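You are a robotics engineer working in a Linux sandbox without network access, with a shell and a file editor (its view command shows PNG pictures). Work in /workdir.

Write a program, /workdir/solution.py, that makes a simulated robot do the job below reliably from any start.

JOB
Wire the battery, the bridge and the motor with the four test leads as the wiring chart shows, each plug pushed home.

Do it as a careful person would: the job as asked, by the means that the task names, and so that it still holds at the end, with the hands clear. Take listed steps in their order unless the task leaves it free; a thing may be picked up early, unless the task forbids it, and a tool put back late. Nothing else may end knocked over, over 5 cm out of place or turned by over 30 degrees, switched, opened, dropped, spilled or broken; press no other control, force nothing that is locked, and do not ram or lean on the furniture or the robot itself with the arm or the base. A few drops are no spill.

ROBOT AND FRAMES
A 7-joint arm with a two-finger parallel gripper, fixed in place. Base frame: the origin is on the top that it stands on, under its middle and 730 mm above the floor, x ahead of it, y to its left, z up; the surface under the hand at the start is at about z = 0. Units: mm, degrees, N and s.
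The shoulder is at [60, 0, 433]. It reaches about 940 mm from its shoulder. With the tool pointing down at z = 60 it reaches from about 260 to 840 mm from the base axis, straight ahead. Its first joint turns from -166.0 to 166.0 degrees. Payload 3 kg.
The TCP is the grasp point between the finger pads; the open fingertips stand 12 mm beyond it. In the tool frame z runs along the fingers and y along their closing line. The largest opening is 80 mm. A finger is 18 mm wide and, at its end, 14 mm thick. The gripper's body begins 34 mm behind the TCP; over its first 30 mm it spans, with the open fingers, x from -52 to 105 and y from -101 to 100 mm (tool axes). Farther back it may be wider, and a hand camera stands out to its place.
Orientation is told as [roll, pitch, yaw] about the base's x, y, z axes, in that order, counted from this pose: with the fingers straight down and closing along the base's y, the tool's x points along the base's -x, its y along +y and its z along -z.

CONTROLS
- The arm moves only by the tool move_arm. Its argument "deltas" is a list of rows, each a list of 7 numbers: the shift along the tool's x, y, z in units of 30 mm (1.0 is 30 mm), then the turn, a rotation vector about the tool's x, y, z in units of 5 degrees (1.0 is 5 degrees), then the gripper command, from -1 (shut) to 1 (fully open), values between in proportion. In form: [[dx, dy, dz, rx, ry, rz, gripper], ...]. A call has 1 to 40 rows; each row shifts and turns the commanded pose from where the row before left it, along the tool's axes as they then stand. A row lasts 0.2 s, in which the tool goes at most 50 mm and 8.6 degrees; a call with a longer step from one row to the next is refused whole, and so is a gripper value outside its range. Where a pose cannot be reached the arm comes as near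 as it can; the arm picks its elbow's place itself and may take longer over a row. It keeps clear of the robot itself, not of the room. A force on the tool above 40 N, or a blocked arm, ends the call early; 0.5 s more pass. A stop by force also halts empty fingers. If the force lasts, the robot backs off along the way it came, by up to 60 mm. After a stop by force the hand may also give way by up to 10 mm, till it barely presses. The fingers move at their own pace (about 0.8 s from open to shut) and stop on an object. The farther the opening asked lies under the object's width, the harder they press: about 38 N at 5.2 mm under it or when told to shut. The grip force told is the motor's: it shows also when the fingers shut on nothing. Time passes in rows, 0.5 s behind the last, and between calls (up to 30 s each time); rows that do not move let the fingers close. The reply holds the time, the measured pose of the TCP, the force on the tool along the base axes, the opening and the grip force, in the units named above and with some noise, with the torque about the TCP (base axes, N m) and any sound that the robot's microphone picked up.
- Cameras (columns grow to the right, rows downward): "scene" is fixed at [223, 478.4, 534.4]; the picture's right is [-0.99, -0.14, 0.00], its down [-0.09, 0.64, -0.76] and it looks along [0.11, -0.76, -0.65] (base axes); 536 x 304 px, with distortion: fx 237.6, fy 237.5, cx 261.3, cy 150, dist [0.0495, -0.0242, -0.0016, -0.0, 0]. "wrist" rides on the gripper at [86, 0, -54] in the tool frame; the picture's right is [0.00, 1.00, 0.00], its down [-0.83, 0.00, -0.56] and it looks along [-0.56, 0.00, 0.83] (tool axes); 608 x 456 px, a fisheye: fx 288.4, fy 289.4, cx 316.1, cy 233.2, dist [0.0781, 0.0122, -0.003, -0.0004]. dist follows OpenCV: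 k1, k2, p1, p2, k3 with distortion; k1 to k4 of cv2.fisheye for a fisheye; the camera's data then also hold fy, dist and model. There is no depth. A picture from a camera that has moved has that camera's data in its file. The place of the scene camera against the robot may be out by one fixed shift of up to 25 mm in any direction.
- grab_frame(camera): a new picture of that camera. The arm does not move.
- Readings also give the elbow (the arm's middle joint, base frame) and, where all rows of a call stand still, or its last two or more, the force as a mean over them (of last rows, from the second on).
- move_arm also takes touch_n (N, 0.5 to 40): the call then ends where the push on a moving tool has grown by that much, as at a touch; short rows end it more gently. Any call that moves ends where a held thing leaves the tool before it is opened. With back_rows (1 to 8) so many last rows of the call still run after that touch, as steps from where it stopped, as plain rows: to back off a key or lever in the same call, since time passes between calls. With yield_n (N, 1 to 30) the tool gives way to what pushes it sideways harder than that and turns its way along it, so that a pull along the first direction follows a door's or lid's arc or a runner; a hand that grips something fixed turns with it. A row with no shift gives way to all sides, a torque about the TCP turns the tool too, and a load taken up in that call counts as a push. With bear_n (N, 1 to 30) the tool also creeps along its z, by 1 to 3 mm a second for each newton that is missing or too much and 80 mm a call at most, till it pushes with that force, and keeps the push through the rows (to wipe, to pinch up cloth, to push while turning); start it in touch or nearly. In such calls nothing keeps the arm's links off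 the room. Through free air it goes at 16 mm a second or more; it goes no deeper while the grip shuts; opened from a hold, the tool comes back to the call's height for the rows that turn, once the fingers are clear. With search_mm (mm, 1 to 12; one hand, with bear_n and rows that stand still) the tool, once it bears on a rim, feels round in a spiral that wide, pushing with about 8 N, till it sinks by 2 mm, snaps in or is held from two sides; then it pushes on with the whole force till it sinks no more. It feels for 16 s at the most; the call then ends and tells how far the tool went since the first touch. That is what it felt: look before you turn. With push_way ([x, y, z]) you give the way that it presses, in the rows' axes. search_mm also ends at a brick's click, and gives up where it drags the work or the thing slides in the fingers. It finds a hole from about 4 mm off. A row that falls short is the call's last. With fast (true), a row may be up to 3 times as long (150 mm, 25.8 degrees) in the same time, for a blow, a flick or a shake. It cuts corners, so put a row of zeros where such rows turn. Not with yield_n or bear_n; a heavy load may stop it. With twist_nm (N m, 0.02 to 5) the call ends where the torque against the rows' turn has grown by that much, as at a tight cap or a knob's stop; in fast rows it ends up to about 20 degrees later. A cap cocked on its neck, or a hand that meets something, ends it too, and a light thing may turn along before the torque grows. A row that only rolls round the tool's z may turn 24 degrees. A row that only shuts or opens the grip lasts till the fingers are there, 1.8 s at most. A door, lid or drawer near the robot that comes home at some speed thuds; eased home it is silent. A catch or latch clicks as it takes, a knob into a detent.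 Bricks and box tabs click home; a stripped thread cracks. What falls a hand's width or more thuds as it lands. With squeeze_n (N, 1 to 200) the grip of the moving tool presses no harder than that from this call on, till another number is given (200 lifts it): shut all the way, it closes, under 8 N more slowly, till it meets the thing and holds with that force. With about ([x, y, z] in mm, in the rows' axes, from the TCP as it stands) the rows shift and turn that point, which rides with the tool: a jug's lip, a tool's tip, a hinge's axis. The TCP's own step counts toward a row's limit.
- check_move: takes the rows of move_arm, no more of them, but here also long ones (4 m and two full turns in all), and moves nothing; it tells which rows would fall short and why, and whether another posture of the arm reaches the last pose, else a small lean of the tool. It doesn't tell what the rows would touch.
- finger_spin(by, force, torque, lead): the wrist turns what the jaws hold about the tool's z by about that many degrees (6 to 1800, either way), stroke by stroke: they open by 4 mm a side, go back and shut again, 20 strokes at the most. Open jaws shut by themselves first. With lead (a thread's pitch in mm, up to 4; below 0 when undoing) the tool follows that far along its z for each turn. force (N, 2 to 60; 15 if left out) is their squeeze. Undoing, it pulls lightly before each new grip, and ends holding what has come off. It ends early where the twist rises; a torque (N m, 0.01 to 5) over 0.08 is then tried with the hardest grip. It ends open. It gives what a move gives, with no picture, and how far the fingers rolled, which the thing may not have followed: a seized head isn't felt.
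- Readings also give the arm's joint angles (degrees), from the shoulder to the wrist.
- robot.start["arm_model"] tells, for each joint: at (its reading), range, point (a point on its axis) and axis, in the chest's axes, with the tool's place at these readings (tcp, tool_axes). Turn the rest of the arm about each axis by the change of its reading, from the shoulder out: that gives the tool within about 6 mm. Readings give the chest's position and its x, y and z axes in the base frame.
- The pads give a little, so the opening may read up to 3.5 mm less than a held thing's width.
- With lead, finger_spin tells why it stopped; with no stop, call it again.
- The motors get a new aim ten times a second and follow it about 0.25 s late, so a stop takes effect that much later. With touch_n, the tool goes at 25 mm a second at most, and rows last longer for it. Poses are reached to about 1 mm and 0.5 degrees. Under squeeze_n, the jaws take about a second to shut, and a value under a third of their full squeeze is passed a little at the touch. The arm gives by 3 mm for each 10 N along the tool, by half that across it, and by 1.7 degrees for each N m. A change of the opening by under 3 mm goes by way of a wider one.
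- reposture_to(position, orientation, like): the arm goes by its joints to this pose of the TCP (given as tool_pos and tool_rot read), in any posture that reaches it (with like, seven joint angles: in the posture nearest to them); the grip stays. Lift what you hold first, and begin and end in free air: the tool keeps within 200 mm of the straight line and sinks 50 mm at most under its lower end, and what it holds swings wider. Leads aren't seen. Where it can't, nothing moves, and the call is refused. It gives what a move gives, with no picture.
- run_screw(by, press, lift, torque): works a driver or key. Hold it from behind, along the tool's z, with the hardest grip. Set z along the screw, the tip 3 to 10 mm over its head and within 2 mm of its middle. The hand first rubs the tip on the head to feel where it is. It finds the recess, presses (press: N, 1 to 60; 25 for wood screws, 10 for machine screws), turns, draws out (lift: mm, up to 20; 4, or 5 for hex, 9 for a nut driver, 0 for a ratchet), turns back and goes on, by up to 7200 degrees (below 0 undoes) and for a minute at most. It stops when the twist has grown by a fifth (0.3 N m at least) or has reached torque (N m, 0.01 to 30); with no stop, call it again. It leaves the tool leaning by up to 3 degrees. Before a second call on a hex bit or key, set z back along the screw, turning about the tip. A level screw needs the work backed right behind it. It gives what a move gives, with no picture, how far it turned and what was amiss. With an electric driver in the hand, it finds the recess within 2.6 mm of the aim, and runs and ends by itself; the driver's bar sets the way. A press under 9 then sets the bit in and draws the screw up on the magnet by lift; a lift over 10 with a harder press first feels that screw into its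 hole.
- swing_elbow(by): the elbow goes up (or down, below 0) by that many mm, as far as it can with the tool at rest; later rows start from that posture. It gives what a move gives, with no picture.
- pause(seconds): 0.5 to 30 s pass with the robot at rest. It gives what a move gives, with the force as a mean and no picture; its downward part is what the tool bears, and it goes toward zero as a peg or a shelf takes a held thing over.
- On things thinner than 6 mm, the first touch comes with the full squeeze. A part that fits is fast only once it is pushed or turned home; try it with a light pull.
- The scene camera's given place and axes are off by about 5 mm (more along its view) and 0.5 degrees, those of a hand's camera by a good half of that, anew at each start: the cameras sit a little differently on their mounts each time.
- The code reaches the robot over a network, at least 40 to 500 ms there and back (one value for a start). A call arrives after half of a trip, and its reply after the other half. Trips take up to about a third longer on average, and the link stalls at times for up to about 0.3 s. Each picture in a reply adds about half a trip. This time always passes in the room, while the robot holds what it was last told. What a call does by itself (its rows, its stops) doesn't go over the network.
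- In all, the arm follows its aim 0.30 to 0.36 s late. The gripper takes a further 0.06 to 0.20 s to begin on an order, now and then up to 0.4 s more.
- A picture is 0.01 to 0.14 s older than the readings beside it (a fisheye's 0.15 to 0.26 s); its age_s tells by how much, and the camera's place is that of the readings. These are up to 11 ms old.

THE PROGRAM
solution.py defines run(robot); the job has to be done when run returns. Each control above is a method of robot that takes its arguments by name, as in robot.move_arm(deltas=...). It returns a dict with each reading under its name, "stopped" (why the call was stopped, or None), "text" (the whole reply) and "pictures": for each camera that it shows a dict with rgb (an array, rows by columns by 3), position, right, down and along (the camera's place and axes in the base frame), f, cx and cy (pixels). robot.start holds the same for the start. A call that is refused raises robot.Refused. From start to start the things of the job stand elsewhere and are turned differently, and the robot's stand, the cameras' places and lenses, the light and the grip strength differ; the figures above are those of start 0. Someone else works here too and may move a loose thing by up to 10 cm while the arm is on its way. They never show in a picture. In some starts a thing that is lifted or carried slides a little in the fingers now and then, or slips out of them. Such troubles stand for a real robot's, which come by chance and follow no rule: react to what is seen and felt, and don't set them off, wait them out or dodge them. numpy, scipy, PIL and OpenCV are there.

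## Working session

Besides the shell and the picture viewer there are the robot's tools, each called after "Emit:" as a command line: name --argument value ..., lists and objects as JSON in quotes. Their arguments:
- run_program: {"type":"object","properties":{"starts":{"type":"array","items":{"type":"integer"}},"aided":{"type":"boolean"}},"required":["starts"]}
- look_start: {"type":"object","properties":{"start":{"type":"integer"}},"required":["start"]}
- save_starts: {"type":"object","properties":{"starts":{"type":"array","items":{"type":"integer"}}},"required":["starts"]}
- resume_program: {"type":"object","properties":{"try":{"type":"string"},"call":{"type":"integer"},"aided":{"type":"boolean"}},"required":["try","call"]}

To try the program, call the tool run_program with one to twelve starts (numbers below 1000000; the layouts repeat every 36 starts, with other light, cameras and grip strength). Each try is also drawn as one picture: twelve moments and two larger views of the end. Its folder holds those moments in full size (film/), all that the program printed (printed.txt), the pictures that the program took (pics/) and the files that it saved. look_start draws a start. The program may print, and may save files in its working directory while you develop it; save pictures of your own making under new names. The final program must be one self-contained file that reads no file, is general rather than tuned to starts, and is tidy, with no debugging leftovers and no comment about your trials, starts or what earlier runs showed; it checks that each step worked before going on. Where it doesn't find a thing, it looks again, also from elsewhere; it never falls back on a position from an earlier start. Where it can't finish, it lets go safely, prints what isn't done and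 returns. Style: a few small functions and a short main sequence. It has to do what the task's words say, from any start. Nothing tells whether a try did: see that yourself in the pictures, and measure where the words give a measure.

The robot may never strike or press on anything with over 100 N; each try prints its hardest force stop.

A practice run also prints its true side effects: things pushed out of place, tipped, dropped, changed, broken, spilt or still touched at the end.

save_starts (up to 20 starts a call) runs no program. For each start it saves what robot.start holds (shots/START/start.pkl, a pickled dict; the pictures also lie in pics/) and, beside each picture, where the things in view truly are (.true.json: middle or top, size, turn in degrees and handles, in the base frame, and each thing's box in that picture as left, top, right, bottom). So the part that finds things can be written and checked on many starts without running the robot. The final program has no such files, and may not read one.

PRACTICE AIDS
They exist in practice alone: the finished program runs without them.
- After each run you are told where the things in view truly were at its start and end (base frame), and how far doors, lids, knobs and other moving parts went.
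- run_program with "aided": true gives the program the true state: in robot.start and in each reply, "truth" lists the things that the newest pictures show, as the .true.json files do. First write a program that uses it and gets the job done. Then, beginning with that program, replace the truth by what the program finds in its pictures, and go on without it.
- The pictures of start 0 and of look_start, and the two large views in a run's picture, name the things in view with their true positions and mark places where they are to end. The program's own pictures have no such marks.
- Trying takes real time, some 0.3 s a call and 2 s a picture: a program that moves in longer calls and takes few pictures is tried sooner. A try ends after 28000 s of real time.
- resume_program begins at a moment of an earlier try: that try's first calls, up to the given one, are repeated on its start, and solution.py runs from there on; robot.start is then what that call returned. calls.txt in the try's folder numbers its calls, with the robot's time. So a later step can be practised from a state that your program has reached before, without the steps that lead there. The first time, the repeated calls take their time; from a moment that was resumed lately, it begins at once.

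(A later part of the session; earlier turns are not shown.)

```bash
cd /workdir; cp src_v4/*.py src/; python dev/final.py; cp solution.py dev/final_v4.py; wc -l solution.py; cat solution.py | head -520
```

```text
unused {'run', '__init__', '_'}
undefined set()
1023 lines; longest 127 over 130: 0
1022 solution.py
"""Wire the battery, the bridge and the motor with the four test leads.

The hand camera finds the row of sockets and is calibrated on it. From then on poses are in the bench's frame:
x runs along the row from the battery's +12 V, y points to the chart. A lying plug is gripped with the hand
leaning 45 degrees one way; with the hand leaning 45 degrees the other way its pin points down.
"""
from collections import Counter, namedtuple
from contextlib import suppress
from functools import lru_cache
from itertools import product
from operator import itemgetter

import cv2
import numpy as np
from scipy import ndimage
from scipy.optimize import least_squares
from scipy.spatial.transform import Rotation as Rot

SOCKETS = ["+12 V", "0 V", "IN+", "IN-", "OUT A", "OUT B", "PARK", "FAST", "SLOW", "COMMON"]
# The chart's connections, in the order in which they are made: OUT B is filled before the blue lead spans it.
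WIRING = {"IN+": "red", "+12 V": "red", "IN-": "black", "0 V": "black",
          "OUT A": "blue", "OUT B": "yellow", "SLOW": "blue", "COMMON": "yellow"}
COLOURS = ["red", "black", "blue", "yellow"]
PITCH, TOP = 42.0, 40.0
UP, DOWN = np.array([0.0, 0.0, 1.0]), np.diag([-1.0, 1.0, -1.0])
LENS, SIGHT = np.array([86.0, 0.0, -54.0]), np.array([-0.56, 0.0, 0.83])
# Joint angles that bring an arm which reaches round the back of the robot's mast over its top.
OVER_THE_MAST = [[35, -45, 70, 100, 42, 95, 100], [46, -43, 62, 95, 42, 55, 100], [66, -49, 48, 90, 38, 45, 95],
                 [85, -55, 35, 85, 35, 40, 90], [80, -40, -10, 65, 5, 45, 20], [70, -28, -15, 95, 0, 58, 10],
                 [60, -15, -20, 125, 0, 70, 0]]
# Manners of gripping a lying plug: flip, skew and lean of the hand, and its shift along and across the plug.
LEANING = [(0, skew, 45, abs(skew) / 7 - 6, aside) for skew in (0, -12, 12, -24, 24) for aside in (0, -3, 3)]
UPRIGHT = list(product((0, 180), (0, -25, 25), (0, -20, 20, 40), (0, -8, 8), (0, -3, 3)))
# The middle of a plug in the leaning grip, in the tool's axes.
HELD = np.array([-1.4, 0.0, 12.7])
# Headings at which the fingers only just fit beside the next socket's plug, and what they cost.
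SNUG = {-90: 2, -100: 2.5, -110: 4}
# Aims for a plug that may sit askew in the fingers: tilt of the hand, and its shift backward and sideways.
POKES = [(0, 0, 0), (-3.5, 0, 0), (3.5, 0, 0), (-5, 1.2, 0), (-2, 0, 0), (2, 0, 0), (-5, 3.4, 0), (7, 0, 0),
         (0, 0, 2.2), (0, 0, -2.2), (-5, 6, 0), (11, 0, 0)]

Plug = namedtuple("Plug", "colour centre axis score")


class Trouble(Exception):
    """A step did not work."""


def turn(axes, angles):
    return Rot.from_euler(axes, angles, degrees=True).as_matrix()


def facing(heading, lean=0.0):
    """Tool axes: the camera's side points along heading, and a positive lean raises it."""
    return turn("z", heading + 180) @ DOWN @ turn("y", lean)


def way(heading):
    return np.array([np.cos(np.radians(heading)), np.sin(np.radians(heading)), 0.0])


def heading_of(v):
    return np.degrees(np.arctan2(v[1], v[0]))


def gap(a, b):
    return np.linalg.norm(a - b, axis=-1)


def at_height(p, z):
    return p * [1, 1, 0] + z * UP


@lru_cache
def hand_blocks(opening):
    """Points on the fingers, the palm, the cameras and the wrist, block by block, in the tool's axes."""
    y = opening / 2
    fingers = [(-9, 9, s * (y + inner), s * (y + outer), z0, z1) for s in (-1, 1)
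               for inner, outer, z0, z1 in ((0, 14, -4, 12), (0, 22, -16, -4), (5, 34, -34, -16))]
    body = [(-24, 24, -101, 101, -100, -34), (-52, -30, -17, 17, -79, -44), (75, 105, -14, 14, -75, -49),
            (-48, 48, -48, 48, -200, -100), (-110, 110, -60, 60, -330, -200), (-60, 60, -110, 110, -330, -200)]
    blocks = []
    for block in fingers + body:
        ends = np.reshape(block, (3, 2))
        grid = np.stack(np.meshgrid(*[np.linspace(a, b, 2 + int(abs(b - a) / (8 - ends[2, 1] / 8))) for a, b in ends]), -1)
        blocks.append(grid[(grid[..., None] == ends).any((-1, -2))])
    return blocks


class Arm:
    """The arm's kinematics, in the base frame."""

    def __init__(self, start):
        model, chest = start["arm_model"], np.array(start["chest axes"]).T
        self.zero, (self.low, self.high) = np.array(model["at"]), np.array(model["range"]).T
        self.points = np.array(model["point"]) @ chest.T + start["chest position"]
        self.axes = np.array(model["axis"]) @ chest.T
        self.tcp = chest @ model["tcp"] + start["chest position"]
        self.tool = chest @ np.array(model["tool_axes"]).T

    def forward(self, q):
        R, t, points, axes = np.eye(3)[None], np.zeros((1, 3)), [], []
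        for j in range(7):
            points.append(np.broadcast_to(R @ self.points[j] + t, (len(q), 3)))
            R = R @ Rot.from_rotvec(np.outer(q[:, j] - self.zero[j], self.axes[j]), degrees=True).as_matrix()
            axes.append(R @ self.axes[j])
            t = points[j] - R @ self.points[j]
        return R @ self.tcp + t, R @ self.tool, np.stack(points, 1), np.stack(axes, 1)

    def solve(self, p, R, q):
        for _ in range(20):
            tcp, tool, points, axes = self.forward(q)
            miss = np.c_[(p - tcp) / 300, Rot.from_matrix(R @ tool.transpose(0, 2, 1)).as_rotvec()]
            J = np.concatenate([np.cross(axes, tcp[:, None] - points) / 300, axes], 2)
            dq = (J @ np.linalg.solve(J.transpose(0, 2, 1) @ J + 1e-3 * np.eye(6), miss[..., None]))[..., 0]
            dq /= np.maximum(1, np.abs(dq).max(1, keepdims=True) / 0.5)
            q = np.clip(q + np.degrees(dq), self.low + 2, self.high - 2)
        return q, np.linalg.norm(miss, axis=1) < 0.003

    def posture(self, p, R):
        """The most relaxed joint angles for a pose, and their strain."""
        bearing = heading_of(p - self.points[0])
        seeds = [[bearing - q3, 30, q3, 120, q5, 30, q7]
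                 for q3, q5, q7 in product((-40, -20, 0, 20, 40), (-70, 0, 70), (-160, -50, 60))]
        q, good = self.solve(p, R, np.array(seeds))
        tight = np.clip(1 - np.minimum(q - self.low, self.high - q) / 30, 0, 1)
        twisted, stretched = (q[:, 2] / 45) ** 2 + (q[:, 4] / 120) ** 2, ((62 - q[:, 3]).clip(0) / 11) ** 2
        strain = twisted + stretched + 3 * (tight ** 2).sum(1) + 50 * (q[:, 1] < -40)
        strain[~good] = np.inf
        return q[strain.argmin()], strain.min()

    def route(self, q0, q1, splits=3):
        """Joint angles on the way to q1 that keep the tool near the straight line."""
        q = np.linspace(q0, q1, 9)
        tcp, tool, _, _ = self.forward(q)
        line = np.linspace(tcp[0], tcp[-1], 9)
        if splits == 0 or (gap(tcp, line).max() < 35 and np.abs(q1 - q0)[:6].max() < 70):
            return [q1]
        middle = self.solve(line[4], tool[4], q[4:5])[0][0]
        return self.route(q0, middle, splits - 1) + self.route(middle, q1, splits - 1)


class Hand:
    """The gripper and its camera, with poses in a frame of choice."""

    def __init__(self, robot):
        self.robot, self.arm = robot, Arm(robot.start)
        self.origin, self.frame = np.zeros(3), np.eye(3)
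        self.opening, self.mount, self.heard = 80.0, np.zeros(6), ""
        self.reframe(self.origin, 0, robot.start)

    def reframe(self, origin, heading, reply=None):
        self.origin, self.frame = origin * [1, 1, 0], turn("z", heading)
        self.read(reply or self.reply)
        self.aim = self.p, self.R

    def read(self, reply):
        self.reply, self.q, self.width = reply, np.array(reply["joint angles"]), reply["width"]
        self.p = (reply["tool_pos"] - self.origin) @ self.frame
        self.R = self.frame.T @ turn("xyz", reply["tool_rot"]) @ DOWN
        self.heard += reply.get("heard", "")
        return reply

    def posture(self, p, R):
        return self.arm.posture(self.frame @ p + self.origin, self.frame @ R)

    def send(self, rows, **options):
        """Run rows; tell whether they ran to their end."""
        stopped = self.read(self.robot.move_arm(deltas=np.array(rows).tolist(), **options))["stopped"]
        if stopped or gap(self.p, self.aim[0]) > 3:
            self.aim = self.p, self.R
            return False
        return True

    def move(self, p, R=None, step=15.0, **options):
        """Go in a straight line; tell whether the hand arrived."""
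        p0, R0 = self.aim
        spin = Rot.from_matrix(np.eye(3) if R is None else R0.T @ R).as_rotvec(degrees=True)
        n = int(np.ceil(max(gap(p, p0) / step, np.linalg.norm(spin) / 6, 1)))
        poses = [(p0 + (p - p0) * k / n, R0 @ Rot.from_rotvec(spin * k / n, degrees=True).as_matrix()) for k in range(n + 1)]
        rows = [[*(axes.T @ (p - p0) / n / 30), *(spin / n / 5), self.opening / 40 - 1] for _, axes in poses[:-1]]
        for k in range(0, n, 40):
            self.aim = poses[min(k + 40, n)]
            if not self.send(rows[k:k + 40], **options):
                return False
        return True

    def follow(self, points, **options):
        """Go through points that lie close together, without turning."""
        steps = np.diff([self.aim[0], *points], axis=0) @ self.aim[1] / 30
        self.aim = points[-1], self.aim[1]
        return self.send([[*step, 0, 0, 0, self.opening / 40 - 1] for step in steps], **options)

    def rise(self, height):
        self.move(at_height(self.p, max(height, self.p[2])))

    def grip(self, opening):
        self.opening = opening
        self.send([[0, 0, 0, 0, 0, 0, opening / 40 - 1]] * 2)

    def swing(self, route, pose=None):
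        """Go through free air by these joint angles, and end at this exact pose of the base frame."""
        tcps, tools, _, _ = self.arm.forward(route)
        tcps[-1], tools[-1] = pose or (tcps[-1], tools[-1])
        for like, tcp, tool in zip(route, tcps, tools):
            angles = Rot.from_matrix(tool @ DOWN).as_euler("xyz", degrees=True)
            with suppress(self.robot.Refused):
                reply = self.robot.reposture_to(position=tcp.tolist(), orientation=angles.tolist(), like=like.tolist())
                if self.read(reply)["stopped"]:
                    break
        self.aim = self.p, self.R

    def travel(self, p, R):
        """Go through free air to a pose, in a relaxed posture."""
        q, strain = self.posture(p, R)
        if strain < np.inf:
            self.swing(np.array(self.arm.route(self.q, q)), (self.frame @ p + self.origin, self.frame @ R))
        if gap(self.p, p) > 3 or np.abs(self.R - R).max() > 0.05:
            raise Trouble("the arm did not get to its place")
        self.aim = p, R

    def look(self):
        data = dict(self.robot.grab_frame(camera="wrist")["pictures"]["wrist"])
        data["position"] = data["position"] - self.origin
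        data.update({key: data[key] @ self.frame for key in ("position", "right", "down", "along")})
        return Picture(data, self.R, self.mount, self.p, self.width)

    def look_from(self, lens, heading, lean):
        R = facing(heading, lean)
        self.travel(lens - R @ LENS, R)
        return self.look()


class Picture:
    """A camera's picture; mount is the correction of the camera's place and axes."""

    def __init__(self, data, tool=np.eye(3), mount=np.zeros(6), tcp=None, opening=None):
        self.data, self.tool, self.tcp, self.opening = data, tool, tcp, opening
        self.rgb = data["rgb"].astype(np.float32)
        self.remount(mount)

    def remount(self, mount):
        data = self.data
        self.position = data["position"] + self.tool @ mount[:3]
        self.axes = Rot.from_rotvec(mount[3:], degrees=True).as_matrix() @ [data["right"], data["down"], data["along"]]
        return self

    def project(self, points):
        data, v = self.data, (points - self.position) @ self.axes.T
        k, r = data["dist"], np.hypot(v[..., 0], v[..., 1]) + 1e-9
        t = np.minimum(np.arctan2(r, v[..., 2]), 1.2)
        if data["model"] == "fisheye":
            bent = t * np.polyval([k[3], k[2], k[1], k[0], 1], t * t)
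        else:
            bent = np.tan(t) * np.polyval([k[1], k[0], 1], np.minimum(np.tan(t) ** 2, 2))
        return v[..., :2] * (bent / r)[..., None] * [data["f"], data["fy"]] + [data["cx"], data["cy"]]

    def lookup(self, image, points, outside=0.0):
        """An image's values at a 2-D array of points in space."""
        uv = self.project(points).astype(np.float32)
        return cv2.remap(image, uv[..., 0], uv[..., 1], cv2.INTER_LINEAR, borderValue=(outside,) * 4)

    def sample(self, points):
        return np.log(self.lookup(self.rgb, points) + 12)


def patch(centre, half, step):
    """A level, square grid of points."""
    x, y = np.meshgrid(*[np.arange(-half, half + step / 2, step)] * 2, indexing="ij")
    return centre + np.stack([x, y, 0 * x], -1)


def peaks(score, points, least, most=40):
    """The points of a grid at which the score has its peaks, the highest first."""
    at = np.argwhere((score == ndimage.maximum_filter(score, 7)) & (score > least))
    return points[tuple(at[np.argsort(-score[tuple(at.T)])][:most].T)]


def find_motor(picture, base=np.zeros(3), step=2.5):
    """Score, middle and heading of the best row of four green sockets."""
    points = patch(base + TOP * UP, 1000, step)
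    view = picture.sample(points)
    r, g, b = np.moveaxis(cv2.GaussianBlur(view, (0, 0), 4 / step) - cv2.GaussianBlur(view, (0, 0), 12 / step), -1, 0)
    green = np.minimum(np.minimum(g - r, 2 * (g - b)), -r)
    ways = np.array([way(h) * scale for h in np.arange(0, 360, 1.5) for scale in (0.94, 1, 1.06)])
    best = (0.0, None, None)
    for first in peaks(green, points, 0.03):
        row = first + ways[:, None] * np.arange(7)[:, None] * PITCH / 2
        v = ndimage.map_coordinates(green, np.moveaxis((row - points[0, 0])[..., :2] / step, -1, 0), order=1)
        score = v[:, ::2].min(1) - v[:, 1::2].max(1).clip(0)
        k = score.argmax()
        if score[k] > best[0]:
            best = (score[k], row[k, 3], heading_of(ways[k] * np.sign(np.cross(ways[k], first - base)[2])))
    return best


def find_sockets(picture, motor, heading, step=1.5):
    """Rough places of the ten sockets, from the battery's +12 V to the motor's COMMON."""
    along = way(heading)
    points = patch(motor - 300 * along, 400, step)
    view = picture.sample(points)
    r, g, b = np.moveaxis(cv2.GaussianBlur(view, (0, 0), 4 / step) - cv2.GaussianBlur(view, (0, 0), 12 / step), -1, 0)
    dark = -(r + g + b) / 3 - 2 * np.abs(r - g)
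    pairs = []
    for red in peaks(np.minimum(r - g, -b), points, 0.04):
        x, y, _ = turn("z", -heading) @ (red - motor)
        beside = red + np.outer([0.5, 1, 1.5], along * PITCH)
        v = ndimage.map_coordinates(dark, ((beside - points[0, 0])[:, :2] / step).T, order=1)
        if abs(y) < 30 and x < -150 and v[1] - max(v[0], v[2], 0) > 0.03:
            pairs.append((x, red))
    if len(pairs) != 2:
        raise Trouble("the battery's and the bridge's sockets were not found")
    (_, battery), (_, bridge) = sorted(pairs, key=lambda pair: pair[0])
    boxes = (battery, 2), (bridge, 4), (motor - 1.5 * PITCH * along, 4)
    return np.array([first + along * PITCH * k for first, n in boxes for k in range(n)])


def spot_socket(picture, guess, white, reach, step=0.4):
    """The pixel of a socket's middle: its coloured collar, or the dark hole of a white one."""
    points = patch(guess, reach + 13, step)
    grey = picture.sample(points).mean(-1)
    radius, soft = (2.2, 1.2) if white else (8.5, 1.2)
    offsets = patch(np.zeros(3), 12, step)
    r = np.linalg.norm(offsets, axis=-1) + 1e-9
    edge = (r - radius) * np.exp(-((r - radius) / soft) ** 2 / 2) / np.maximum(r, 1)
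    sector = (np.arctan2(offsets[..., 1], offsets[..., 0]) // (np.pi / 3)).astype(int)
    parts = []
    for k in range(-3, 3):
        outer, inner = (edge * (sector == k)).clip(0), (-edge * (sector == k)).clip(0)
        parts.append(cv2.filter2D(grey, -1, (outer / outer.sum() - inner / inner.sum()).astype(np.float32)))
    score = np.where(np.abs(points - guess).max(-1) <= reach, np.mean(parts, 0), 0)
    i, j = np.unravel_index(score.argmax(), score.shape)
    if np.min(parts, 0)[i, j] < max(0.03, 0.45 * score[i, j]) or score[i - 1:i + 2, j - 1:j + 2].min() == 0:
        return None
    shift = [(a - c) / (2 * (a - 2 * b + c)) for a, b, c in (score[i - 1:i + 2, j], score[i, j - 1:j + 2])]
    return picture.project(points[i, j] + step * np.array([*shift, 0]))


def calibrate(pictures, sockets):
    """Fit the sockets' places and the hand camera's mounting to all pictures at once."""
    x = np.r_[np.zeros(6), sockets[:, :2].ravel(), TOP, TOP]
    white = np.isin(np.arange(10), (4, 5))

    def places(x):
        return np.c_[x[6:26].reshape(10, 2), np.where(white, x[27], x[26])]

    def misses(x):
        fitted = np.array([picture.remount(x[:6]).project(places(x)) for picture in pictures])
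        gaps = np.linalg.norm(np.diff(places(x)[:, :2], axis=0), axis=1)[[0, 2, 3, 4, 6, 7, 8]]
        pixels = np.ravel([fitted[n, k] - uv for n, k, uv in seen])
        return np.r_[pixels / 0.3, x[:3] / 4, x[3:6] / 0.4, (gaps - PITCH) / 0.2, (x[26:] - TOP) / 5]

    for reach in (12, 3):
        seen = [(n, k, spot_socket(picture.remount(x[:6]), place, white[k], reach))
                for n, picture in enumerate(pictures) for k, place in enumerate(places(x))
                if np.linalg.norm(place - picture.position) < (330 if white[k] else 420)]
        seen = [sight for sight in seen if sight[2] is not None]
        fit = least_squares(misses, x, loss="cauchy", f_scale=2)
        x = fit.x
    if len(seen) < 20 or np.median(np.abs(fit.fun)) > 2:
        raise Trouble("the sockets were not seen clearly")
    return x[:6], places(x)


def glimpse_motor(hand, pictures):
    """Find the motor's sockets in these pictures, or else by looking around."""
    score, motor, heading = max([(0, None, None)] + [find_motor(Picture(data)) for data in pictures], key=itemgetter(0))
    hand.reframe(np.zeros(3), 0)
    hand.move(at_height(hand.p, 380), step=25)
    if hand.reply["elbow"][0] < -100:
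        hand.swing(np.array(OVER_THE_MAST))
    bearing = heading_of(hand.p)
    for swing in (0, -35, -70, 35, -105):
        with suppress(Trouble):
            if score <= 0.1:
                hand.travel(330 * way(bearing + swing) + 400 * UP, facing(bearing + swing + 180, -15))
                score, motor, heading = find_motor(hand.look())
    if score <= 0.1:
        raise Trouble("the motor's sockets were not found")
    return motor, heading


def measure_bench(hand, shift):
    """Measure the sockets, calibrate the hand camera on them and take the bench's frame."""
    pictures = []
    for x, y, heading, lean, distance in ((-240, -60, -90, 15, 350), (-300, -40, 0, 0, 260), (-240, 0, -90, -20, 230),
                                          (-240, -100, -90, 34, 230), (-180, -40, 180, 0, 260)):
        pictures.append(hand.look_from([x + shift, y, TOP] - facing(heading, lean) @ SIGHT * distance, heading, lean))
    _, motor, heading = find_motor(pictures[0], base=-hand.origin @ hand.frame)
    if motor is None:
        raise Trouble("the motor's sockets were not found again")
    hand.mount, sockets = calibrate(pictures, find_sockets(pictures[0], motor, heading))
    sockets = sockets @ hand.frame.T + hand.origin
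    hand.reframe(sockets[0], heading_of(sockets[-1] - sockets[0]))
    return Bench((sockets - hand.origin) @ hand.frame, -hand.origin @ hand.frame, hand.frame)


def find_bench(hand):
    """The bench, looked for from other places if need be; None if it is not found."""
    for pictures, shift in ((hand.robot.start["pictures"].values(), 0), ([], 30), ([], -30)):
        with suppress(Trouble):
            hand.reframe(*glimpse_motor(hand, pictures))
            return measure_bench(hand, shift)
    return None


class Bench:
    """What stands and lies on the bench."""

    def __init__(self, sockets, base, frame):
        self.sockets, self.base, self.frame = dict(zip(SOCKETS, sockets)), base, frame
        self.boxes = [(sockets[first, 0] - 26, sockets[last, 0] + 26) for first, last in ((0, 1), (2, 5), (6, 9))]
        self.seated, self.heights, self.checked = {}, {}, set()
        self.plugs, self.views, self.gripped = [], [], []
        self.failures, self.unrest, self.dice = Counter(), 0, np.random.default_rng(0)

    def anchor(self, colour):
        """The socket that already holds a plug of this colour, if any."""
        return next((name for name in self.seated if WIRING[name] == colour), None)

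    def note_failure(self, socket):
        self.failures[socket] += 1
        self.unrest = min(self.failures[socket], 2)

    def whim(self):
        """A random cost, so that what has failed is not tried in just the same way again."""
        return self.unrest * self.dice.random()

    def height(self, points):
        """How high the fixed things and the seated plugs reach under these points, with a margin."""
        x, y = points[..., 0], points[..., 1]
        ahead, left, _ = np.moveaxis((points - self.base) @ self.frame.T, -1, 0)
        robot = np.maximum((np.hypot(ahead, left) < 125) * 300, ((ahead < 160) & (left > -143) & (left < 228)) * 113)
        height = np.maximum((y > 55) * (2 * (y - 55) + TOP), robot)
        for left, right in self.boxes:
            height = np.maximum(height, ((x > left - 3) & (x < right + 3) & (np.abs(y) < 41)) * (TOP + 1))
            height = np.maximum(height, ((np.abs(x - (left + right) / 2) < 12) & (np.abs(y) < 60)) * 6)
        for name in self.seated:
            height = np.maximum(height, (np.hypot(x - self.sockets[name][0], y) < 13) * 84)
        return height

    def is_clear(self, p, R, opening, wanted=None):
        """Whether the hand fits there without touching a fixed thing or another plug."""
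        points = p + np.concatenate(hand_blocks(opening)) @ R.T
        low = points[points[:, 2] < 60]
        for plug in self.plugs:
            if wanted is None or gap(plug.centre, wanted.centre) > 10:
                nearest = plug.centre + np.outer(((low - plug.centre) @ plug.axis).clip(-12, 12), plug.axis)
                if ((gap(low[:, :2], nearest[:, :2]) < 7) & (low[:, 2] < nearest[:, 2] + 6)).any():
                    return False
        return (points[:, 2] > self.height(points)).all()

    def clutter(self, centre, heading, along, across, but=None):
        """The share of a rectangle's grid that the surveys show covered by leads, but for those of one colour."""
        points = centre + np.stack(np.meshgrid(along, across, [0.0]), -1)[:, :, 0] @ turn("z", heading).T
        covered = [[view.lookup(view.tints[colour], points) for colour in COLOURS if colour != but] for view in self.views]
        return np.max(covered, 1).mean()


def hand_mask(picture):
    """The pixels that show the hand itself or the lens's dark corners."""
    mask = (cv2.blur(picture.rgb.max(-1), (5, 5)) < 1).astype(np.uint8)
    for block in hand_blocks(picture.opening)[:7]:
        uv = picture.project(picture.tcp + block @ picture.tool.T)
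        if np.ptp(block[:, 1]) < 100:
            cv2.fillConvexPoly(mask, cv2.convexHull(uv.astype(np.int32)), 1)
        else:
            edge = uv[(block[:, 0] == block[:, 0].max()) & (block[:, 2] == block[:, 2].max())]
            cv2.fillPoly(mask, [np.r_[edge, [[2000, 2000], [-2000, 2000]]].astype(np.int32)], 1)
    return cv2.dilate(mask, np.ones((5, 5), np.uint8)) > 0


def tint(picture, distance):
    """Add to the picture how much each pixel looks like each lead's plastic, and where the hand hides the view."""
    def disc(width):
        return cv2.getStructuringElement(cv2.MORPH_ELLIPSE, (int(width * picture.data["f"] / distance) | 1,) * 2)

    log = np.log(picture.rgb + 12)
    r, g, b = np.moveaxis(cv2.GaussianBlur(log, (0, 0), 0.7) - np.median(log[20:280:4, 100:500:4], (0, 1)), -1, 0)
    dark = cv2.morphologyEx((r + g + b) / 3, cv2.MORPH_BLACKHAT, disc(28))
    red, blue, yellow = (r - g - 0.6 * np.abs(g - b)) / 0.5, (b - r) / 0.45, (g - b - 0.6 * np.abs(r - g)) / 0.45
    black = dark / 0.55 - 1.5 * np.maximum(np.maximum(red, blue), yellow).clip(0)
    unglossed = cv2.morphologyEx(black.clip(0, 1), cv2.MORPH_CLOSE, disc(11))
    black = np.maximum(black, 0.8 * unglossed * (dark / 0.1).clip(0.5, 1))
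    red, blue, yellow = (1.5 * value / cv2.dilate(value, disc(12)).clip(1) - 0.1 for value in (red, blue, yellow))
    picture.hidden = hand_mask(picture).astype(np.float32)
    picture.tints = {colour: (1.25 * value - 0.25).clip(0, 1).astype(np.float32) * (1 - picture.hidden)
                     for colour, value in zip(COLOURS, (red, black, blue, yellow))}
    return picture


def outline():
    """Places along and across a plug, and their weights: positive on its body and tail, negative around them."""
    s, t = (v.ravel() for v in np.meshgrid(np.arange(-31.0, 28, 2), np.arange(-12.0, 12.1, 1.5)))
    body = np.minimum(6.5 - np.abs(t), 15.5 - np.abs(s))
    inside = np.maximum(body, np.where(s < 0, np.where(s > -25, 3.3, 2) - np.abs(t), -9))
    weight = np.tanh(inside / 1.5) * np.exp(-inside.clip(None, 0) ** 2 / 50)
    weight = np.where(weight > 0, weight / weight.clip(0).sum(), -weight / weight.clip(None, 0).sum())
    return np.array([s ** 0, s, s * s, t, s * t]), weight


TERMS, WEIGHTS = outline()


def likeness(views, colour, centres, axes):
    """How well plugs with these middles and axes would explain the views; 1 is a perfect match."""
    s, t = np.array([[-20, -20, 0, 0, 20, 20], [-8, 8, -8, 8, -8, 8]])
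    blend = np.linalg.pinv(np.array([s ** 0, s, s * s, t, s * t])) @ TERMS
    scores = []
    for view in views:
        across = np.cross(axes, centres - view.position)
        across /= np.linalg.norm(across, axis=-1, keepdims=True)
        corners = view.project(centres[:, None] + s[:, None] * axes[:, None] + t[:, None] * across[:, None])
        u, v = (np.moveaxis(corners, -1, 0) @ blend).astype(np.float32)
        shown = cv2.remap(view.tints[colour], u, v, cv2.INTER_LINEAR, borderValue=0)
        hidden = cv2.remap(view.hidden, u, v, cv2.INTER_LINEAR, borderValue=1)
        scores.append(shown @ WEIGHTS + 0.6 * hidden @ WEIGHTS.clip(0))
    return np.mean(scores, 0)
```

```bash
cd /workdir; sed -n '521,1100p' solution.py
```

```text
def fit_plug(views, colour, centres, axes, spread):
    """Refine the best of these guesses; spread is how far to search along x, y, z and in the axis's x, y, z."""
    random = np.random.default_rng(0)
    for shrink in (1, 1, 0.6, 0.6, 0.35, 0.35, 0.2, 0.1, 0):
        axes = axes / np.linalg.norm(axes, axis=1, keepdims=True)
        score = likeness(views, colour, centres, axes)
        plug = Plug(colour, centres[score.argmax()], axes[score.argmax()], score.max())
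        steps = random.normal(size=(50, 6)) * (random.random((50, 6)) < 0.6) * spread * shrink
        steps[0] = 0
        centres, axes = np.maximum(plug.centre + steps[:, :3], [-np.inf, -np.inf, 6]), plug.axis + steps[:, 3:]
    return plug


def plug_at(views, colour, point):
    """The plug that best explains the views near this point; it is taken to lie flat unless they speak against it."""
    ways = np.array([way(h) + rise * UP for h in range(0, 360, 15) for rise in (0, -0.6, 0.6)] + [-UP + [0.1, 0, 0]])
    plug = fit_plug(views, colour, np.tile(point, (len(ways), 1)), ways, [3, 3, 3, 0.15, 0.15, 0.15])
    flipped = fit_plug(views, colour, plug.centre[None], -plug.axis[None], [2, 2, 1, 0.1, 0.1, 0.1])
    plug = flipped if flipped.score > plug.score else plug
    level = at_height(plug.centre[None], 6), at_height(plug.axis[None], 0)
    flat = fit_plug(views, colour, *level, [1.5, 1.5, 0, 0.07, 0.07, 0])
    return flat if plug.centre[2] < 14 and flat.score > plug.score - 0.04 else plug


def find_plugs(bench, middle):
    """The loose plugs that both views show, each where the colours of both agree on a thick body."""
    def doubt(points):
        return 0.15 * (np.abs(points[..., 1] + 220) > 170) + (points[..., 2] < bench.height(points) - 1)

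    grid = np.array([patch(np.array([middle, -170, z]), 330, 2)[:, 44:-45] for z in range(6, 67, 10)], np.float32)
    sheet = grid.reshape(-1, *grid.shape[2:])
    hidden = [view.lookup(view.hidden, sheet, 1).reshape(grid.shape[:3]) for view in bench.views]
    tints = [view.lookup(np.dstack(list(view.tints.values())), sheet).reshape(*grid.shape[:3], 4) for view in bench.views]
    visible = (np.minimum(*hidden) < 0.5) & ((np.maximum(*hidden) < 0.5) | (grid[..., 2] < 10))
    weight = visible * (gap(grid[0], bench.base) > 190) * (1 - 2 * doubt(grid))
    plugs = []
    for k, colour in enumerate(COLOURS):
        agreed = np.minimum(tints[0][..., k] + hidden[0], tints[1][..., k] + hidden[1])
        thick = ndimage.gaussian_filter(agreed, (0, 2, 2)) * weight
        found = [plug_at(bench.views, colour, point) for point in peaks(thick, grid, 0.4, 12)]
        taken = [socket + rise * UP for socket in bench.sockets.values() for rise in (0, 15)]
        room = 2 - sum(WIRING[name] == colour for name in bench.seated)
        for plug in sorted(found, key=lambda fit: doubt(fit.centre) - fit.score):
            if plug.score > 0.55 + doubt(plug.centre) and room > 0 and gap(np.array(taken), plug.centre).min() > 11:
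                plugs.append(plug)
                taken.append(plug.centre)
                room -= 1
    return plugs


def survey(hand, bench, middle, front):
    """Look at the bench around this x from two sides, and by so much farther to the front."""
    near = max(middle - 90, bench.base[0] + 350)
    places = sorted([(near, -270, 8), (near + 170, -140, 28)], key=lambda place: abs(place[0] - hand.p[0]))
    bench.views = [tint(hand.look_from(np.array([x, y - front, 340]), -90, lean), 340) for x, y, lean in places]
    bench.plugs = find_plugs(bench, middle)


def look_closely(hand, plug):
    """The plug's place as a picture from close by shows it."""
    picture = hand.look()
    centres = patch(plug.centre, 12, 2).reshape(-1, 3)
    views = [tint(picture, gap(picture.position, plug.centre))]
    seen = fit_plug(views, plug.colour, centres, np.tile(plug.axis, (len(centres), 1)), [1, 1, 0, 0.08, 0.08, 0])
    if seen.score < 0.55 or gap(seen.centre, plug.centre) > 6 or seen.axis @ plug.axis < 0.97:
        raise Trouble(f"the {plug.colour} plug is not where it was")
    return seen


def plug_height(picture, socket, colour, step=0.25):
    """How far the plug in this socket stands above its seat, by its shoulders in a level view.

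    The height is infinite if the plug's colour is not there, and nan if its shoulders cannot be made out.
    """
    across = np.cross(socket - picture.position, UP)
    z, t = np.meshgrid(np.arange(4, 56, step), np.arange(-14, 14.1, step), indexing="ij")
    points = socket + z[..., None] * UP + t[..., None] * across / np.linalg.norm(across)
    body = (np.abs(t) < 3.5) & (z < 27)
    if picture.lookup(tint(picture, gap(picture.position, socket)).tints[colour], points)[body].mean() < 0.55:
        return np.inf
    unlike = picture.sample(points)
    unlike = unlike[z[:, 0] >= 19] - np.median(unlike[body & (z > 14)], 0)
    unlike = np.linalg.norm(unlike - 0.5 * unlike.mean(-1, keepdims=True), axis=-1).clip(0, 0.4) / 0.4
    z, t = np.meshgrid(np.arange(-6, 6.1, step), np.arange(-10, 10.1, step), indexing="ij")
    shoulders = ((np.abs(t) > 4.2) & (np.abs(t) < 5.6) & (np.abs(z) < 3)) * np.sign(z)
    flanks = (z < -1) * (1.0 * (np.abs(t) > 8.5) / 1.5 - (np.abs(t) < 5.5) / 5.5)
    template = sum(share * part / part.clip(0).sum() for share, part in ((0.7, shoulders), (0.3, flanks)))
    score = cv2.matchTemplate(unlike, template.astype(np.float32), cv2.TM_CCORR).max(1)
    return socket[2] - TOP + score.argmax() * step - 4 if score.max() > 0.3 else np.nan


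def grip_pose(plug, flip, skew, lean, along, aside):
    """The pose and the opening for a grip on a lying plug; shutting the fingers takes out the skew."""
    heading = heading_of(plug.axis)
    R = facing(heading + flip + skew, lean)
    tips = 9 * abs(R[2, 0]) - 12 * R[2, 2]
    p = plug.centre + along * plug.axis + aside * way(heading + 90) - 3 * R[:, 2] * [1, 1, 0] + (tips - 4.3) * UP
    return p, R, 22 + 0.35 * abs(skew)


def hover(p, R):
    """The place in free air from which the hand comes down to a pose."""
    return p + 85 * UP - 45 * R[:, 2] * [1, 1, 0]


def strain_at(hand, p, R):
    """How awkward it is for the arm to come down to a pose; infinite if too awkward."""
    strain = hand.posture(p, R)[1]
    if strain < 3.5:
        strain = max(strain, hand.posture(hover(p, R), R)[1])
    return strain if strain < 3.5 else np.inf


def cheapest(bench, options, further_cost):
    """The best of some (cost, choice) pairs once their further costs are added. After failures, chance has a say."""
    best = (np.inf, None)
    for cost, choice in sorted(((cost + bench.whim(), choice) for cost, choice in options), key=itemgetter(0)):
        if cost < best[0]:
            best = min(best, (cost + further_cost(choice), choice), key=itemgetter(0))
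    return best


def plan_grip(hand, bench, plug, manners, place=None):
    """The cost and the manner of the best grip on a plug, which must also suit the place where it is to be laid."""
    def crowding(p, R, opening):
        tips, heading, along = at_height(p + 4 * R[:, 2], plug.centre[2] - 4), heading_of(R[:, 0]), np.arange(-10, 11, 2)
        under = bench.clutter(tips, heading, along, np.outer([-1, 1], np.arange(2, 15, 2) + opening / 2).ravel())
        between = bench.clutter(tips, heading, along, np.linspace(-1, 1, 13) * opening / 2, plug.colour)
        return 12 * under + 40 * max(0, between - 0.04)

    def further_cost(manner):
        grips = [grip_pose(plug, *manner)] + ([grip_pose(place, manner[0], 0, *manner[2:])] if place else [])
        clear = all(bench.is_clear(*grip, plug) for grip in grips)
        return np.mean([strain_at(hand, p, R) for p, R, _ in grips]) if clear else np.inf

    attempts = sum(other.colour == plug.colour and gap(other.centre, plug.centre) < 10 for other in bench.gripped)
    doubt, oddness = 4 * (1 - plug.score) + 2.5 * attempts, [0, 1 / 15, 1 / 25, 1 / 20, 1 / 6]
    costs = [doubt + crowding(*grip_pose(plug, *manner)) + np.abs(manner) @ oddness for manner in manners]
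    return cheapest(bench, zip(costs, manners), further_cost)


def free_place(hand, bench, plug, tail, lengths):
    """A clear place near the plug where it would lie ready for the leaning grip, with its lead trailing toward tail."""
    def further_cost(place):
        p, R, opening = grip_pose(place, *LEANING[0])
        return strain_at(hand, p, R) if bench.is_clear(p, R, opening, plug) else np.inf

    options = []
    for length, heading in product(lengths, range(-180, 180, 8)):
        centre = at_height(tail + length * way(heading), 6)
        if -360 < centre[1] < -130 and gap(centre, bench.base) > 320:
            clutter = sum(bench.clutter(centre, heading, np.arange(-size - 8, size, 3), np.arange(-size, size, 3), plug.colour)
                          for size in (38, 62))
            cost = 100 * clutter + gap(centre, plug.centre) / 100 + max(0, 210 + centre[1]) / 30
            options.append((cost, Plug(plug.colour, centre, way(heading), 1)))
    before_bridge = at_height(bench.sockets["OUT A"] + 220 * way(-90), 6)
    return cheapest(bench, options, further_cost)[1] or Plug(plug.colour, before_bridge, way(-90), 1)


def plan_shift(hand, bench, plug):
    """The cost of laying a plug ready for the leaning grip, the manner of the grip from above, and the place."""
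    anchor = bench.anchor(plug.colour)
    if anchor:
        place = free_place(hand, bench, plug, bench.sockets[anchor], range(200, 281, 20))
    else:
        place = free_place(hand, bench, plug, plug.centre - 130 * plug.axis, range(130, 271, 20))
    cost, manner = plan_grip(hand, bench, plug, UPRIGHT, place)
    return cost + gap(plug.centre, place.centre) / 100, manner, place


def plan_pinch(hand, bench, colour):
    """The pose for pinching a lead's cable where it lies by itself, as near to a plug as may be."""
    def further_cost(pose):
        return strain_at(hand, *pose) if bench.is_clear(*pose, 14) else np.inf

    grid = patch(np.array([260, -250, 2]), 320, 1)[:, 80:-120]
    own = np.min([view.lookup(view.tints[colour], grid) for view in bench.views], 0)
    anything = np.max([view.lookup(image, grid) for view in bench.views for image in view.tints.values()], 0)
    thickest = peaks(cv2.GaussianBlur(own, (0, 0), 6) * (gap(grid, bench.base) > 190), grid, -1, 1)
    options = []
    for heading in range(0, 180, 15):
        s, t, _ = np.abs(np.moveaxis(patch(np.zeros(3), 26, 1) @ turn("z", heading), -1, 0))
        strand, flanks = (((s < 12) & part) / ((s < 12) & part).sum() for part in (t < 1.5, (t > 5) & (t < 22)))
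        along, beside = cv2.filter2D(own, -1, strand), cv2.filter2D(anything, -1, flanks)
        for point in peaks((along - 5 * beside) * (along > 0.4), grid, 0.01):
            at = tuple((point - grid[0, 0])[:2].astype(int))
            cost = 10 * (1 - along[at]) + 50 * beside[at] + gap(point, thickest[0]) / 25
            options += [(cost, (point + 11 * UP, facing(heading + flip))) for flip in (0, 180)]
    cost, pose = cheapest(bench, options, further_cost)
    if cost == np.inf:
        raise Trouble(f"the {colour} lead was not found")
    return pose


def plan_seat(hand, bench, socket, held, liked=-90):
    """The hand's pose when the held plug is home; held is the middle of its body in the tool's axes."""
    def pose(heading):
        R = facing(heading, -45)
        return bench.sockets[socket] + 15 * UP - R @ held, R

    def further_cost(heading):
        p, R = pose(heading)
        crowding = 0 if bench.is_clear(p - 4 * UP, R, 22) else SNUG.get(heading, np.inf)
        return crowding + strain_at(hand, p, R)

    options = [(abs(heading - liked) / 20, heading) for heading in range(-130, -39, 10)]
    return pose(cheapest(bench, options, further_cost)[1] or -90)


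def check_hold(hand):
    if hand.width < 8:
        raise Trouble("the plug is not in the fingers")


def take(hand, bench, plug, manner):
    """Look at a lying plug from close by, grip it, and return its middle in the tool's axes.

    A grip that is too wide is tried higher up, above a cable; if it stays so, the plug lies on its edge.
    """
    bench.gripped.append(plug)
    p, R, opening = grip_pose(plug, *manner)
    hand.travel(hover(p, R), R)
    hand.grip(opening)
    p, R, _ = grip_pose(look_closely(hand, plug), *manner)
    if not hand.move(p + 25 * UP, R) or (not hand.move(p, step=2.5, touch_n=5) and hand.p[2] > p[2] + 3.5):
        raise Trouble("something is in the fingers' way")
    hand.grip(0)
    for rise in (4, 2):
        if hand.width > 13:
            hand.grip(opening)
            hand.move(p + rise * UP)
            hand.grip(0)
    if not 8 < hand.width < 17.5:
        raise Trouble("the fingers did not close on the plug")
    return (8 * way(heading_of(hand.R[:, 0])) + (max(plug.centre[2], hand.width / 2) - hand.p[2]) * UP) @ hand.R


def lift(hand, height):
    hand.move(at_height(hand.aim[0], height), step=20)
    check_hold(hand)


def lay_down(hand, place, manner):
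    """Bring the held plug down pin first, so that its lead trails behind it, and let go."""
    p, R, _ = grip_pose(place, manner[0], 0, *manner[2:])
    hand.travel(hover(p, R), R)
    hand.move(p - 25 * place.axis + 50 * UP)
    hand.move(p - 8 * place.axis + 14 * UP)
    hand.move(p + UP, step=2.5, touch_n=4)
    hand.grip(26)
    hand.move(hover(p, R))


def front_line(hand, bench, socket):
    """The direction from a socket to a clear place in front of it, nearly a lead's length away."""
    front = Plug(WIRING[socket], bench.sockets[socket] + 350 * way(-98), way(-98), 1)
    return free_place(hand, bench, front, bench.sockets[socket], [350]).axis


def pinch(hand, p, R):
    """Feel for the bench on both sides of a cable and pinch it."""
    hand.travel(hover(p, R), R)
    hand.grip(14)
    hand.move(p + 15 * UP)
    hand.move(p - 5 * UP, step=1.2, touch_n=4)
    hand.move(hand.p + 0.8 * UP)
    hand.grip(0)
    hand.move(hand.p + 200 * UP, step=10)
    if hand.width < 1.5:
        raise Trouble("the cable is not in the fingers")


def spread(hand, bench, socket):
    """Lift a lead by its cable and let it down along a bent line, so that its ends come to lie apart."""
    pinch(hand, *plan_pinch(hand, bench, WIRING[socket]))
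    line, foot = front_line(hand, bench, socket), bench.sockets[socket] * [1, 1, 0]
    hand.travel(foot + 250 * line + 400 * UP, facing(-90))
    hand.move(foot + 250 * line + 280 * UP)
    hand.move(foot + 130 * line + 110 * UP)
    hand.move(foot + 130 * line + [110, 0, 16], step=10, touch_n=8)
    let_go(hand, bench, socket)
    bench.note_failure(socket)


def lay_out(hand, bench, socket, held):
    """Lift the whole lead by the held plug, let its other end down far in front, and drag it low to the socket.

    The lead is then taut, and with the hand turned it passes beside the fingers, not under the plug.
    Return the hand's pose for home.
    """
    line = front_line(hand, bench, socket)
    p, R = plan_seat(hand, bench, socket, held, heading_of(line) + 50)
    far = (p + 465 * line) * [1, 1, 0]
    lift(hand, 220)
    hand.travel(far + 440 * UP, R)
    hand.move(far + 310 * UP)
    hand.move(p + 200 * line + 110 * UP, step=20)
    hand.travel(*hand.aim)
    hand.move(p + 110 * line + 28 * UP)
    hand.move(p + 15 * line + 26 * UP, step=5, touch_n=10)
    return p, R


def carry(hand, bench, socket, held):
    """Bring the second plug of a lead over its socket; after a failure from higher up, so that the lead falls otherwise."""
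    p, R = plan_seat(hand, bench, socket, held)
    lift(hand, 130)
    hand.travel(hover(p, R) + 45 * bench.unrest * UP, R)
    hand.move(p + [0, 12 * bench.unrest, 60 + 45 * bench.unrest])
    hand.move(p + [0, 12 * bench.unrest, 36])
    return p, R


def brush(hand, p, R, start):
    """Feel for the box's top and skim the pin around the socket, to brush leads aside. Return p at the felt height."""
    ring = p + 10 * np.array([way(start + angle) for angle in range(0, 406, 18)])
    hand.move(ring[0] + 24 * UP, R, step=4, touch_n=8)
    hand.move(ring[0] + 8 * UP, step=1.2, touch_n=4)
    felt = (hand.p[2] - p[2] - 15) * UP
    check_hold(hand)
    hand.follow(ring + felt + 16.3 * UP, touch_n=8)
    return p + felt.clip(-3, 4)


def poke(hand, p, R, tilt, back, aside):
    """Lower the held plug gently, and push it on if its pin finds the hole; tell whether it went in."""
    aim = p - back * way(heading_of(R[:, 0])) + aside * R[:, 1]
    hand.move(aim + 20 * UP, R @ turn("y", tilt), step=2.5, touch_n=15)
    aim -= ((hand.p - hand.aim[0]) * [1, 1, 0]).clip(-1.5, 1.5)
    hand.heard = ""
    hand.move(aim + 18.5 * UP)
    hand.move(aim + 6 * UP, step=1.2, touch_n=9)
    if hand.p[2] < p[2] + 12:
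        hand.move(at_height(hand.aim[0], p[2] - 5.5), step=1.2, touch_n=20)
    check_hold(hand)
    if hand.p[2] < p[2] - 2.5 and "snap" not in hand.heard:
        raise Trouble("the plug has turned in the fingers")
    entered = hand.p[2] < p[2] + 7
    if not entered:
        hand.move(aim + 21 * UP, step=8)
    return entered


def press_home(hand, p, R):
    """If the plug has stuck short of home, let the socket set it upright, grip it anew and push harder."""
    depth = hand.p[2] - p[2]
    if depth > 1.5 or "snap" not in hand.heard:
        hand.grip(22)
        hand.move(p + max(depth, 0) * UP, R, step=3, touch_n=8)
        hand.grip(0)
        hand.move(p - 6.5 * UP, step=1.2, touch_n=28)
    if "snap" not in hand.heard:
        raise Trouble("the plug did not snap in")


def viewpoint(p, R):
    """The place, drawn back from a seated plug, from which the camera sees it level."""
    return p + 70 * way(heading_of(R[:, 0])) + 35 * UP


def plug_in(hand, bench, socket, held):
    """Bring the held plug to its socket, push it home, let go and draw back to the viewpoint."""
    p, R = (carry if bench.anchor(WIRING[socket]) else lay_out)(hand, bench, socket, held)
    for n, aim in enumerate(POKES):
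        if n % 4 == 0:
            home = brush(hand, p, R, -70 + 30 * n + 100 * bench.whim())
        if poke(hand, home, R, *aim):
            break
    else:
        raise Trouble("the plug did not go in")
    press_home(hand, home, R)
    hand.grip(22)
    bench.seated[socket] = p, R
    hand.move(viewpoint(p, R), R, step=8)


def revisit(hand, p, R):
    if gap(hand.p, viewpoint(p, R)) > 5:
        hand.travel(hover(viewpoint(p, R), R), R)
    hand.move(viewpoint(p, R), R)


def replug(hand, bench, socket):
    """Take a plug out of its socket and put it in anew."""
    bench.note_failure(socket)
    del bench.seated[socket]
    p, R = bench.seated[socket] = plan_seat(hand, bench, socket, HELD)
    bench.checked.discard(socket)
    revisit(hand, p, R)
    hand.grip(24)
    if not hand.move(p + UP, step=3, touch_n=8):
        hand.move(viewpoint(p, R), step=8)
        raise Trouble(f"the plug in {socket} cannot be reached")
    hand.grip(0)
    if hand.width > 8:
        hand.move(p + 28 * UP, step=3)
        check_hold(hand)
    del bench.seated[socket]
    check_hold(hand)
    plug_in(hand, bench, socket, HELD)


def inspect(hand, bench, socket):
    """See that a plug stands as low as the others, in more views if in doubt. One that does not is put in anew.

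    Where leads hide its shoulders, it is enough that it has snapped in and is still there.
    """
    p, R = bench.seated[socket]
    usual, margin = np.median([*bench.heights.values(), 0]), 1.2 + 1 / (1 + len(bench.heights))
    revisit(hand, p, R)
    heights = []
    for aside in (0, -18, 18, -36, 36):
        if aside:
            hand.move(viewpoint(p, R) + aside * R[:, 1], step=8)
        heights.append(plug_height(hand.look(), bench.sockets[socket], WIRING[socket]))
        likely = [h for h in heights if abs(h - usual) < 5]
        height = np.median(likely or [np.inf])
        if height < usual + margin - (aside == 0) * 0.4:
            break
    else:
        if len(likely) < 2 and heights.count(np.inf) < 2:
            height = usual
    hand.move(hover(*hand.aim))
    if height < usual + margin:
        bench.heights[socket] = height
        bench.checked.add(socket)
    else:
        replug(hand, bench, socket)


def loose_plugs(hand, bench, socket):
    """Look for the plugs that suit a socket; after a failure from other places and more strictly."""
    colour, failures = WIRING[socket], bench.failures[socket]
    middle = (170 if colour in ("red", "black") else 330) + 60 * (bench.whim() - bench.whim())
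    survey(hand, bench, middle, 50 if bench.anchor(colour) and failures % 2 == 0 else 0)
    return [plug for plug in bench.plugs if plug.colour == colour and plug.score > (0.55, 0.65, 0.8)[failures % 3]]


def work_on(hand, bench, socket):
    """Take the next step for this socket: plug a plug in, lay one ready, or lay its lead out anew."""
    plugs, anchor = loose_plugs(hand, bench, socket), bench.anchor(WIRING[socket])
    flat = [plug for plug in plugs if plug.centre[2] < 8.5 and abs(plug.axis[2]) < 0.12]
    grips = [(*plan_grip(hand, bench, plug, LEANING), plug) for plug in flat]
    cost, manner, plug = min(grips, key=itemgetter(0), default=(np.inf, None, None))
    if cost < 8:
        return plug_in(hand, bench, socket, take(hand, bench, plug, manner))
    shifts = [(*plan_shift(hand, bench, plug), plug) for plug in plugs]
    cost, manner, place, plug = min(shifts, key=itemgetter(0), default=(np.inf, None, None, None))
    if cost < 14:
        take(hand, bench, plug, manner)
        lift(hand, 90)
        return lay_down(hand, place, manner)
    if not bench.failures[socket]:
        raise Trouble(f"no loose {WIRING[socket]} plug was found within reach")
    return replug(hand, bench, anchor) if anchor else spread(hand, bench, socket)


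def let_go(hand, bench, socket):
    """Lay a plug that is still held on the bench, and raise the open hand."""
    if hand.opening == 0 and hand.width > 1 and hand.p[2] > 30:
        hand.rise(130)
        tail = bench.sockets[bench.anchor(WIRING[socket]) or socket]
        try:
            place = free_place(hand, bench, Plug(WIRING[socket], hand.p, UP, 1), tail, range(200, 281, 20))
            lay_down(hand, place, LEANING[0])
        except Trouble:
            hand.move(at_height(hand.p, 16), step=4, touch_n=4)
    hand.grip(30)
    hand.rise(150)


def wire_up(hand, bench):
    """Go on until each socket has been seen to hold its plug, or too much has failed."""
    for _ in range(70):
        todo = [name for name in WIRING if name not in bench.checked]
        if not todo or sum(bench.failures.values()) > 16:
            return
        socket = min(todo, key=lambda name: bench.failures[name] // 5)
        bench.unrest = min(bench.failures[socket], 2)
        try:
            (inspect if socket in bench.seated else work_on)(hand, bench, socket)
        except (Trouble, hand.robot.Refused):
            bench.note_failure(socket)
            let_go(hand, bench, socket)


def run(robot):
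    hand = Hand(robot)
    bench = find_bench(hand)
    if bench is None:
        print("Not done: the sockets were not found, so no lead is plugged in.")
        return
    wire_up(hand, bench)
    if len(bench.checked) == len(WIRING):
        # A later lead may have pulled at an earlier plug, so all are inspected once more.
        bench.checked.clear()
        wire_up(hand, bench)
    hand.rise(220)
    hand.grip(80)
    for socket, colour in WIRING.items():
        if socket not in bench.checked:
            print(f"Not done: no {colour} plug was seen to be home in {socket}.")
```

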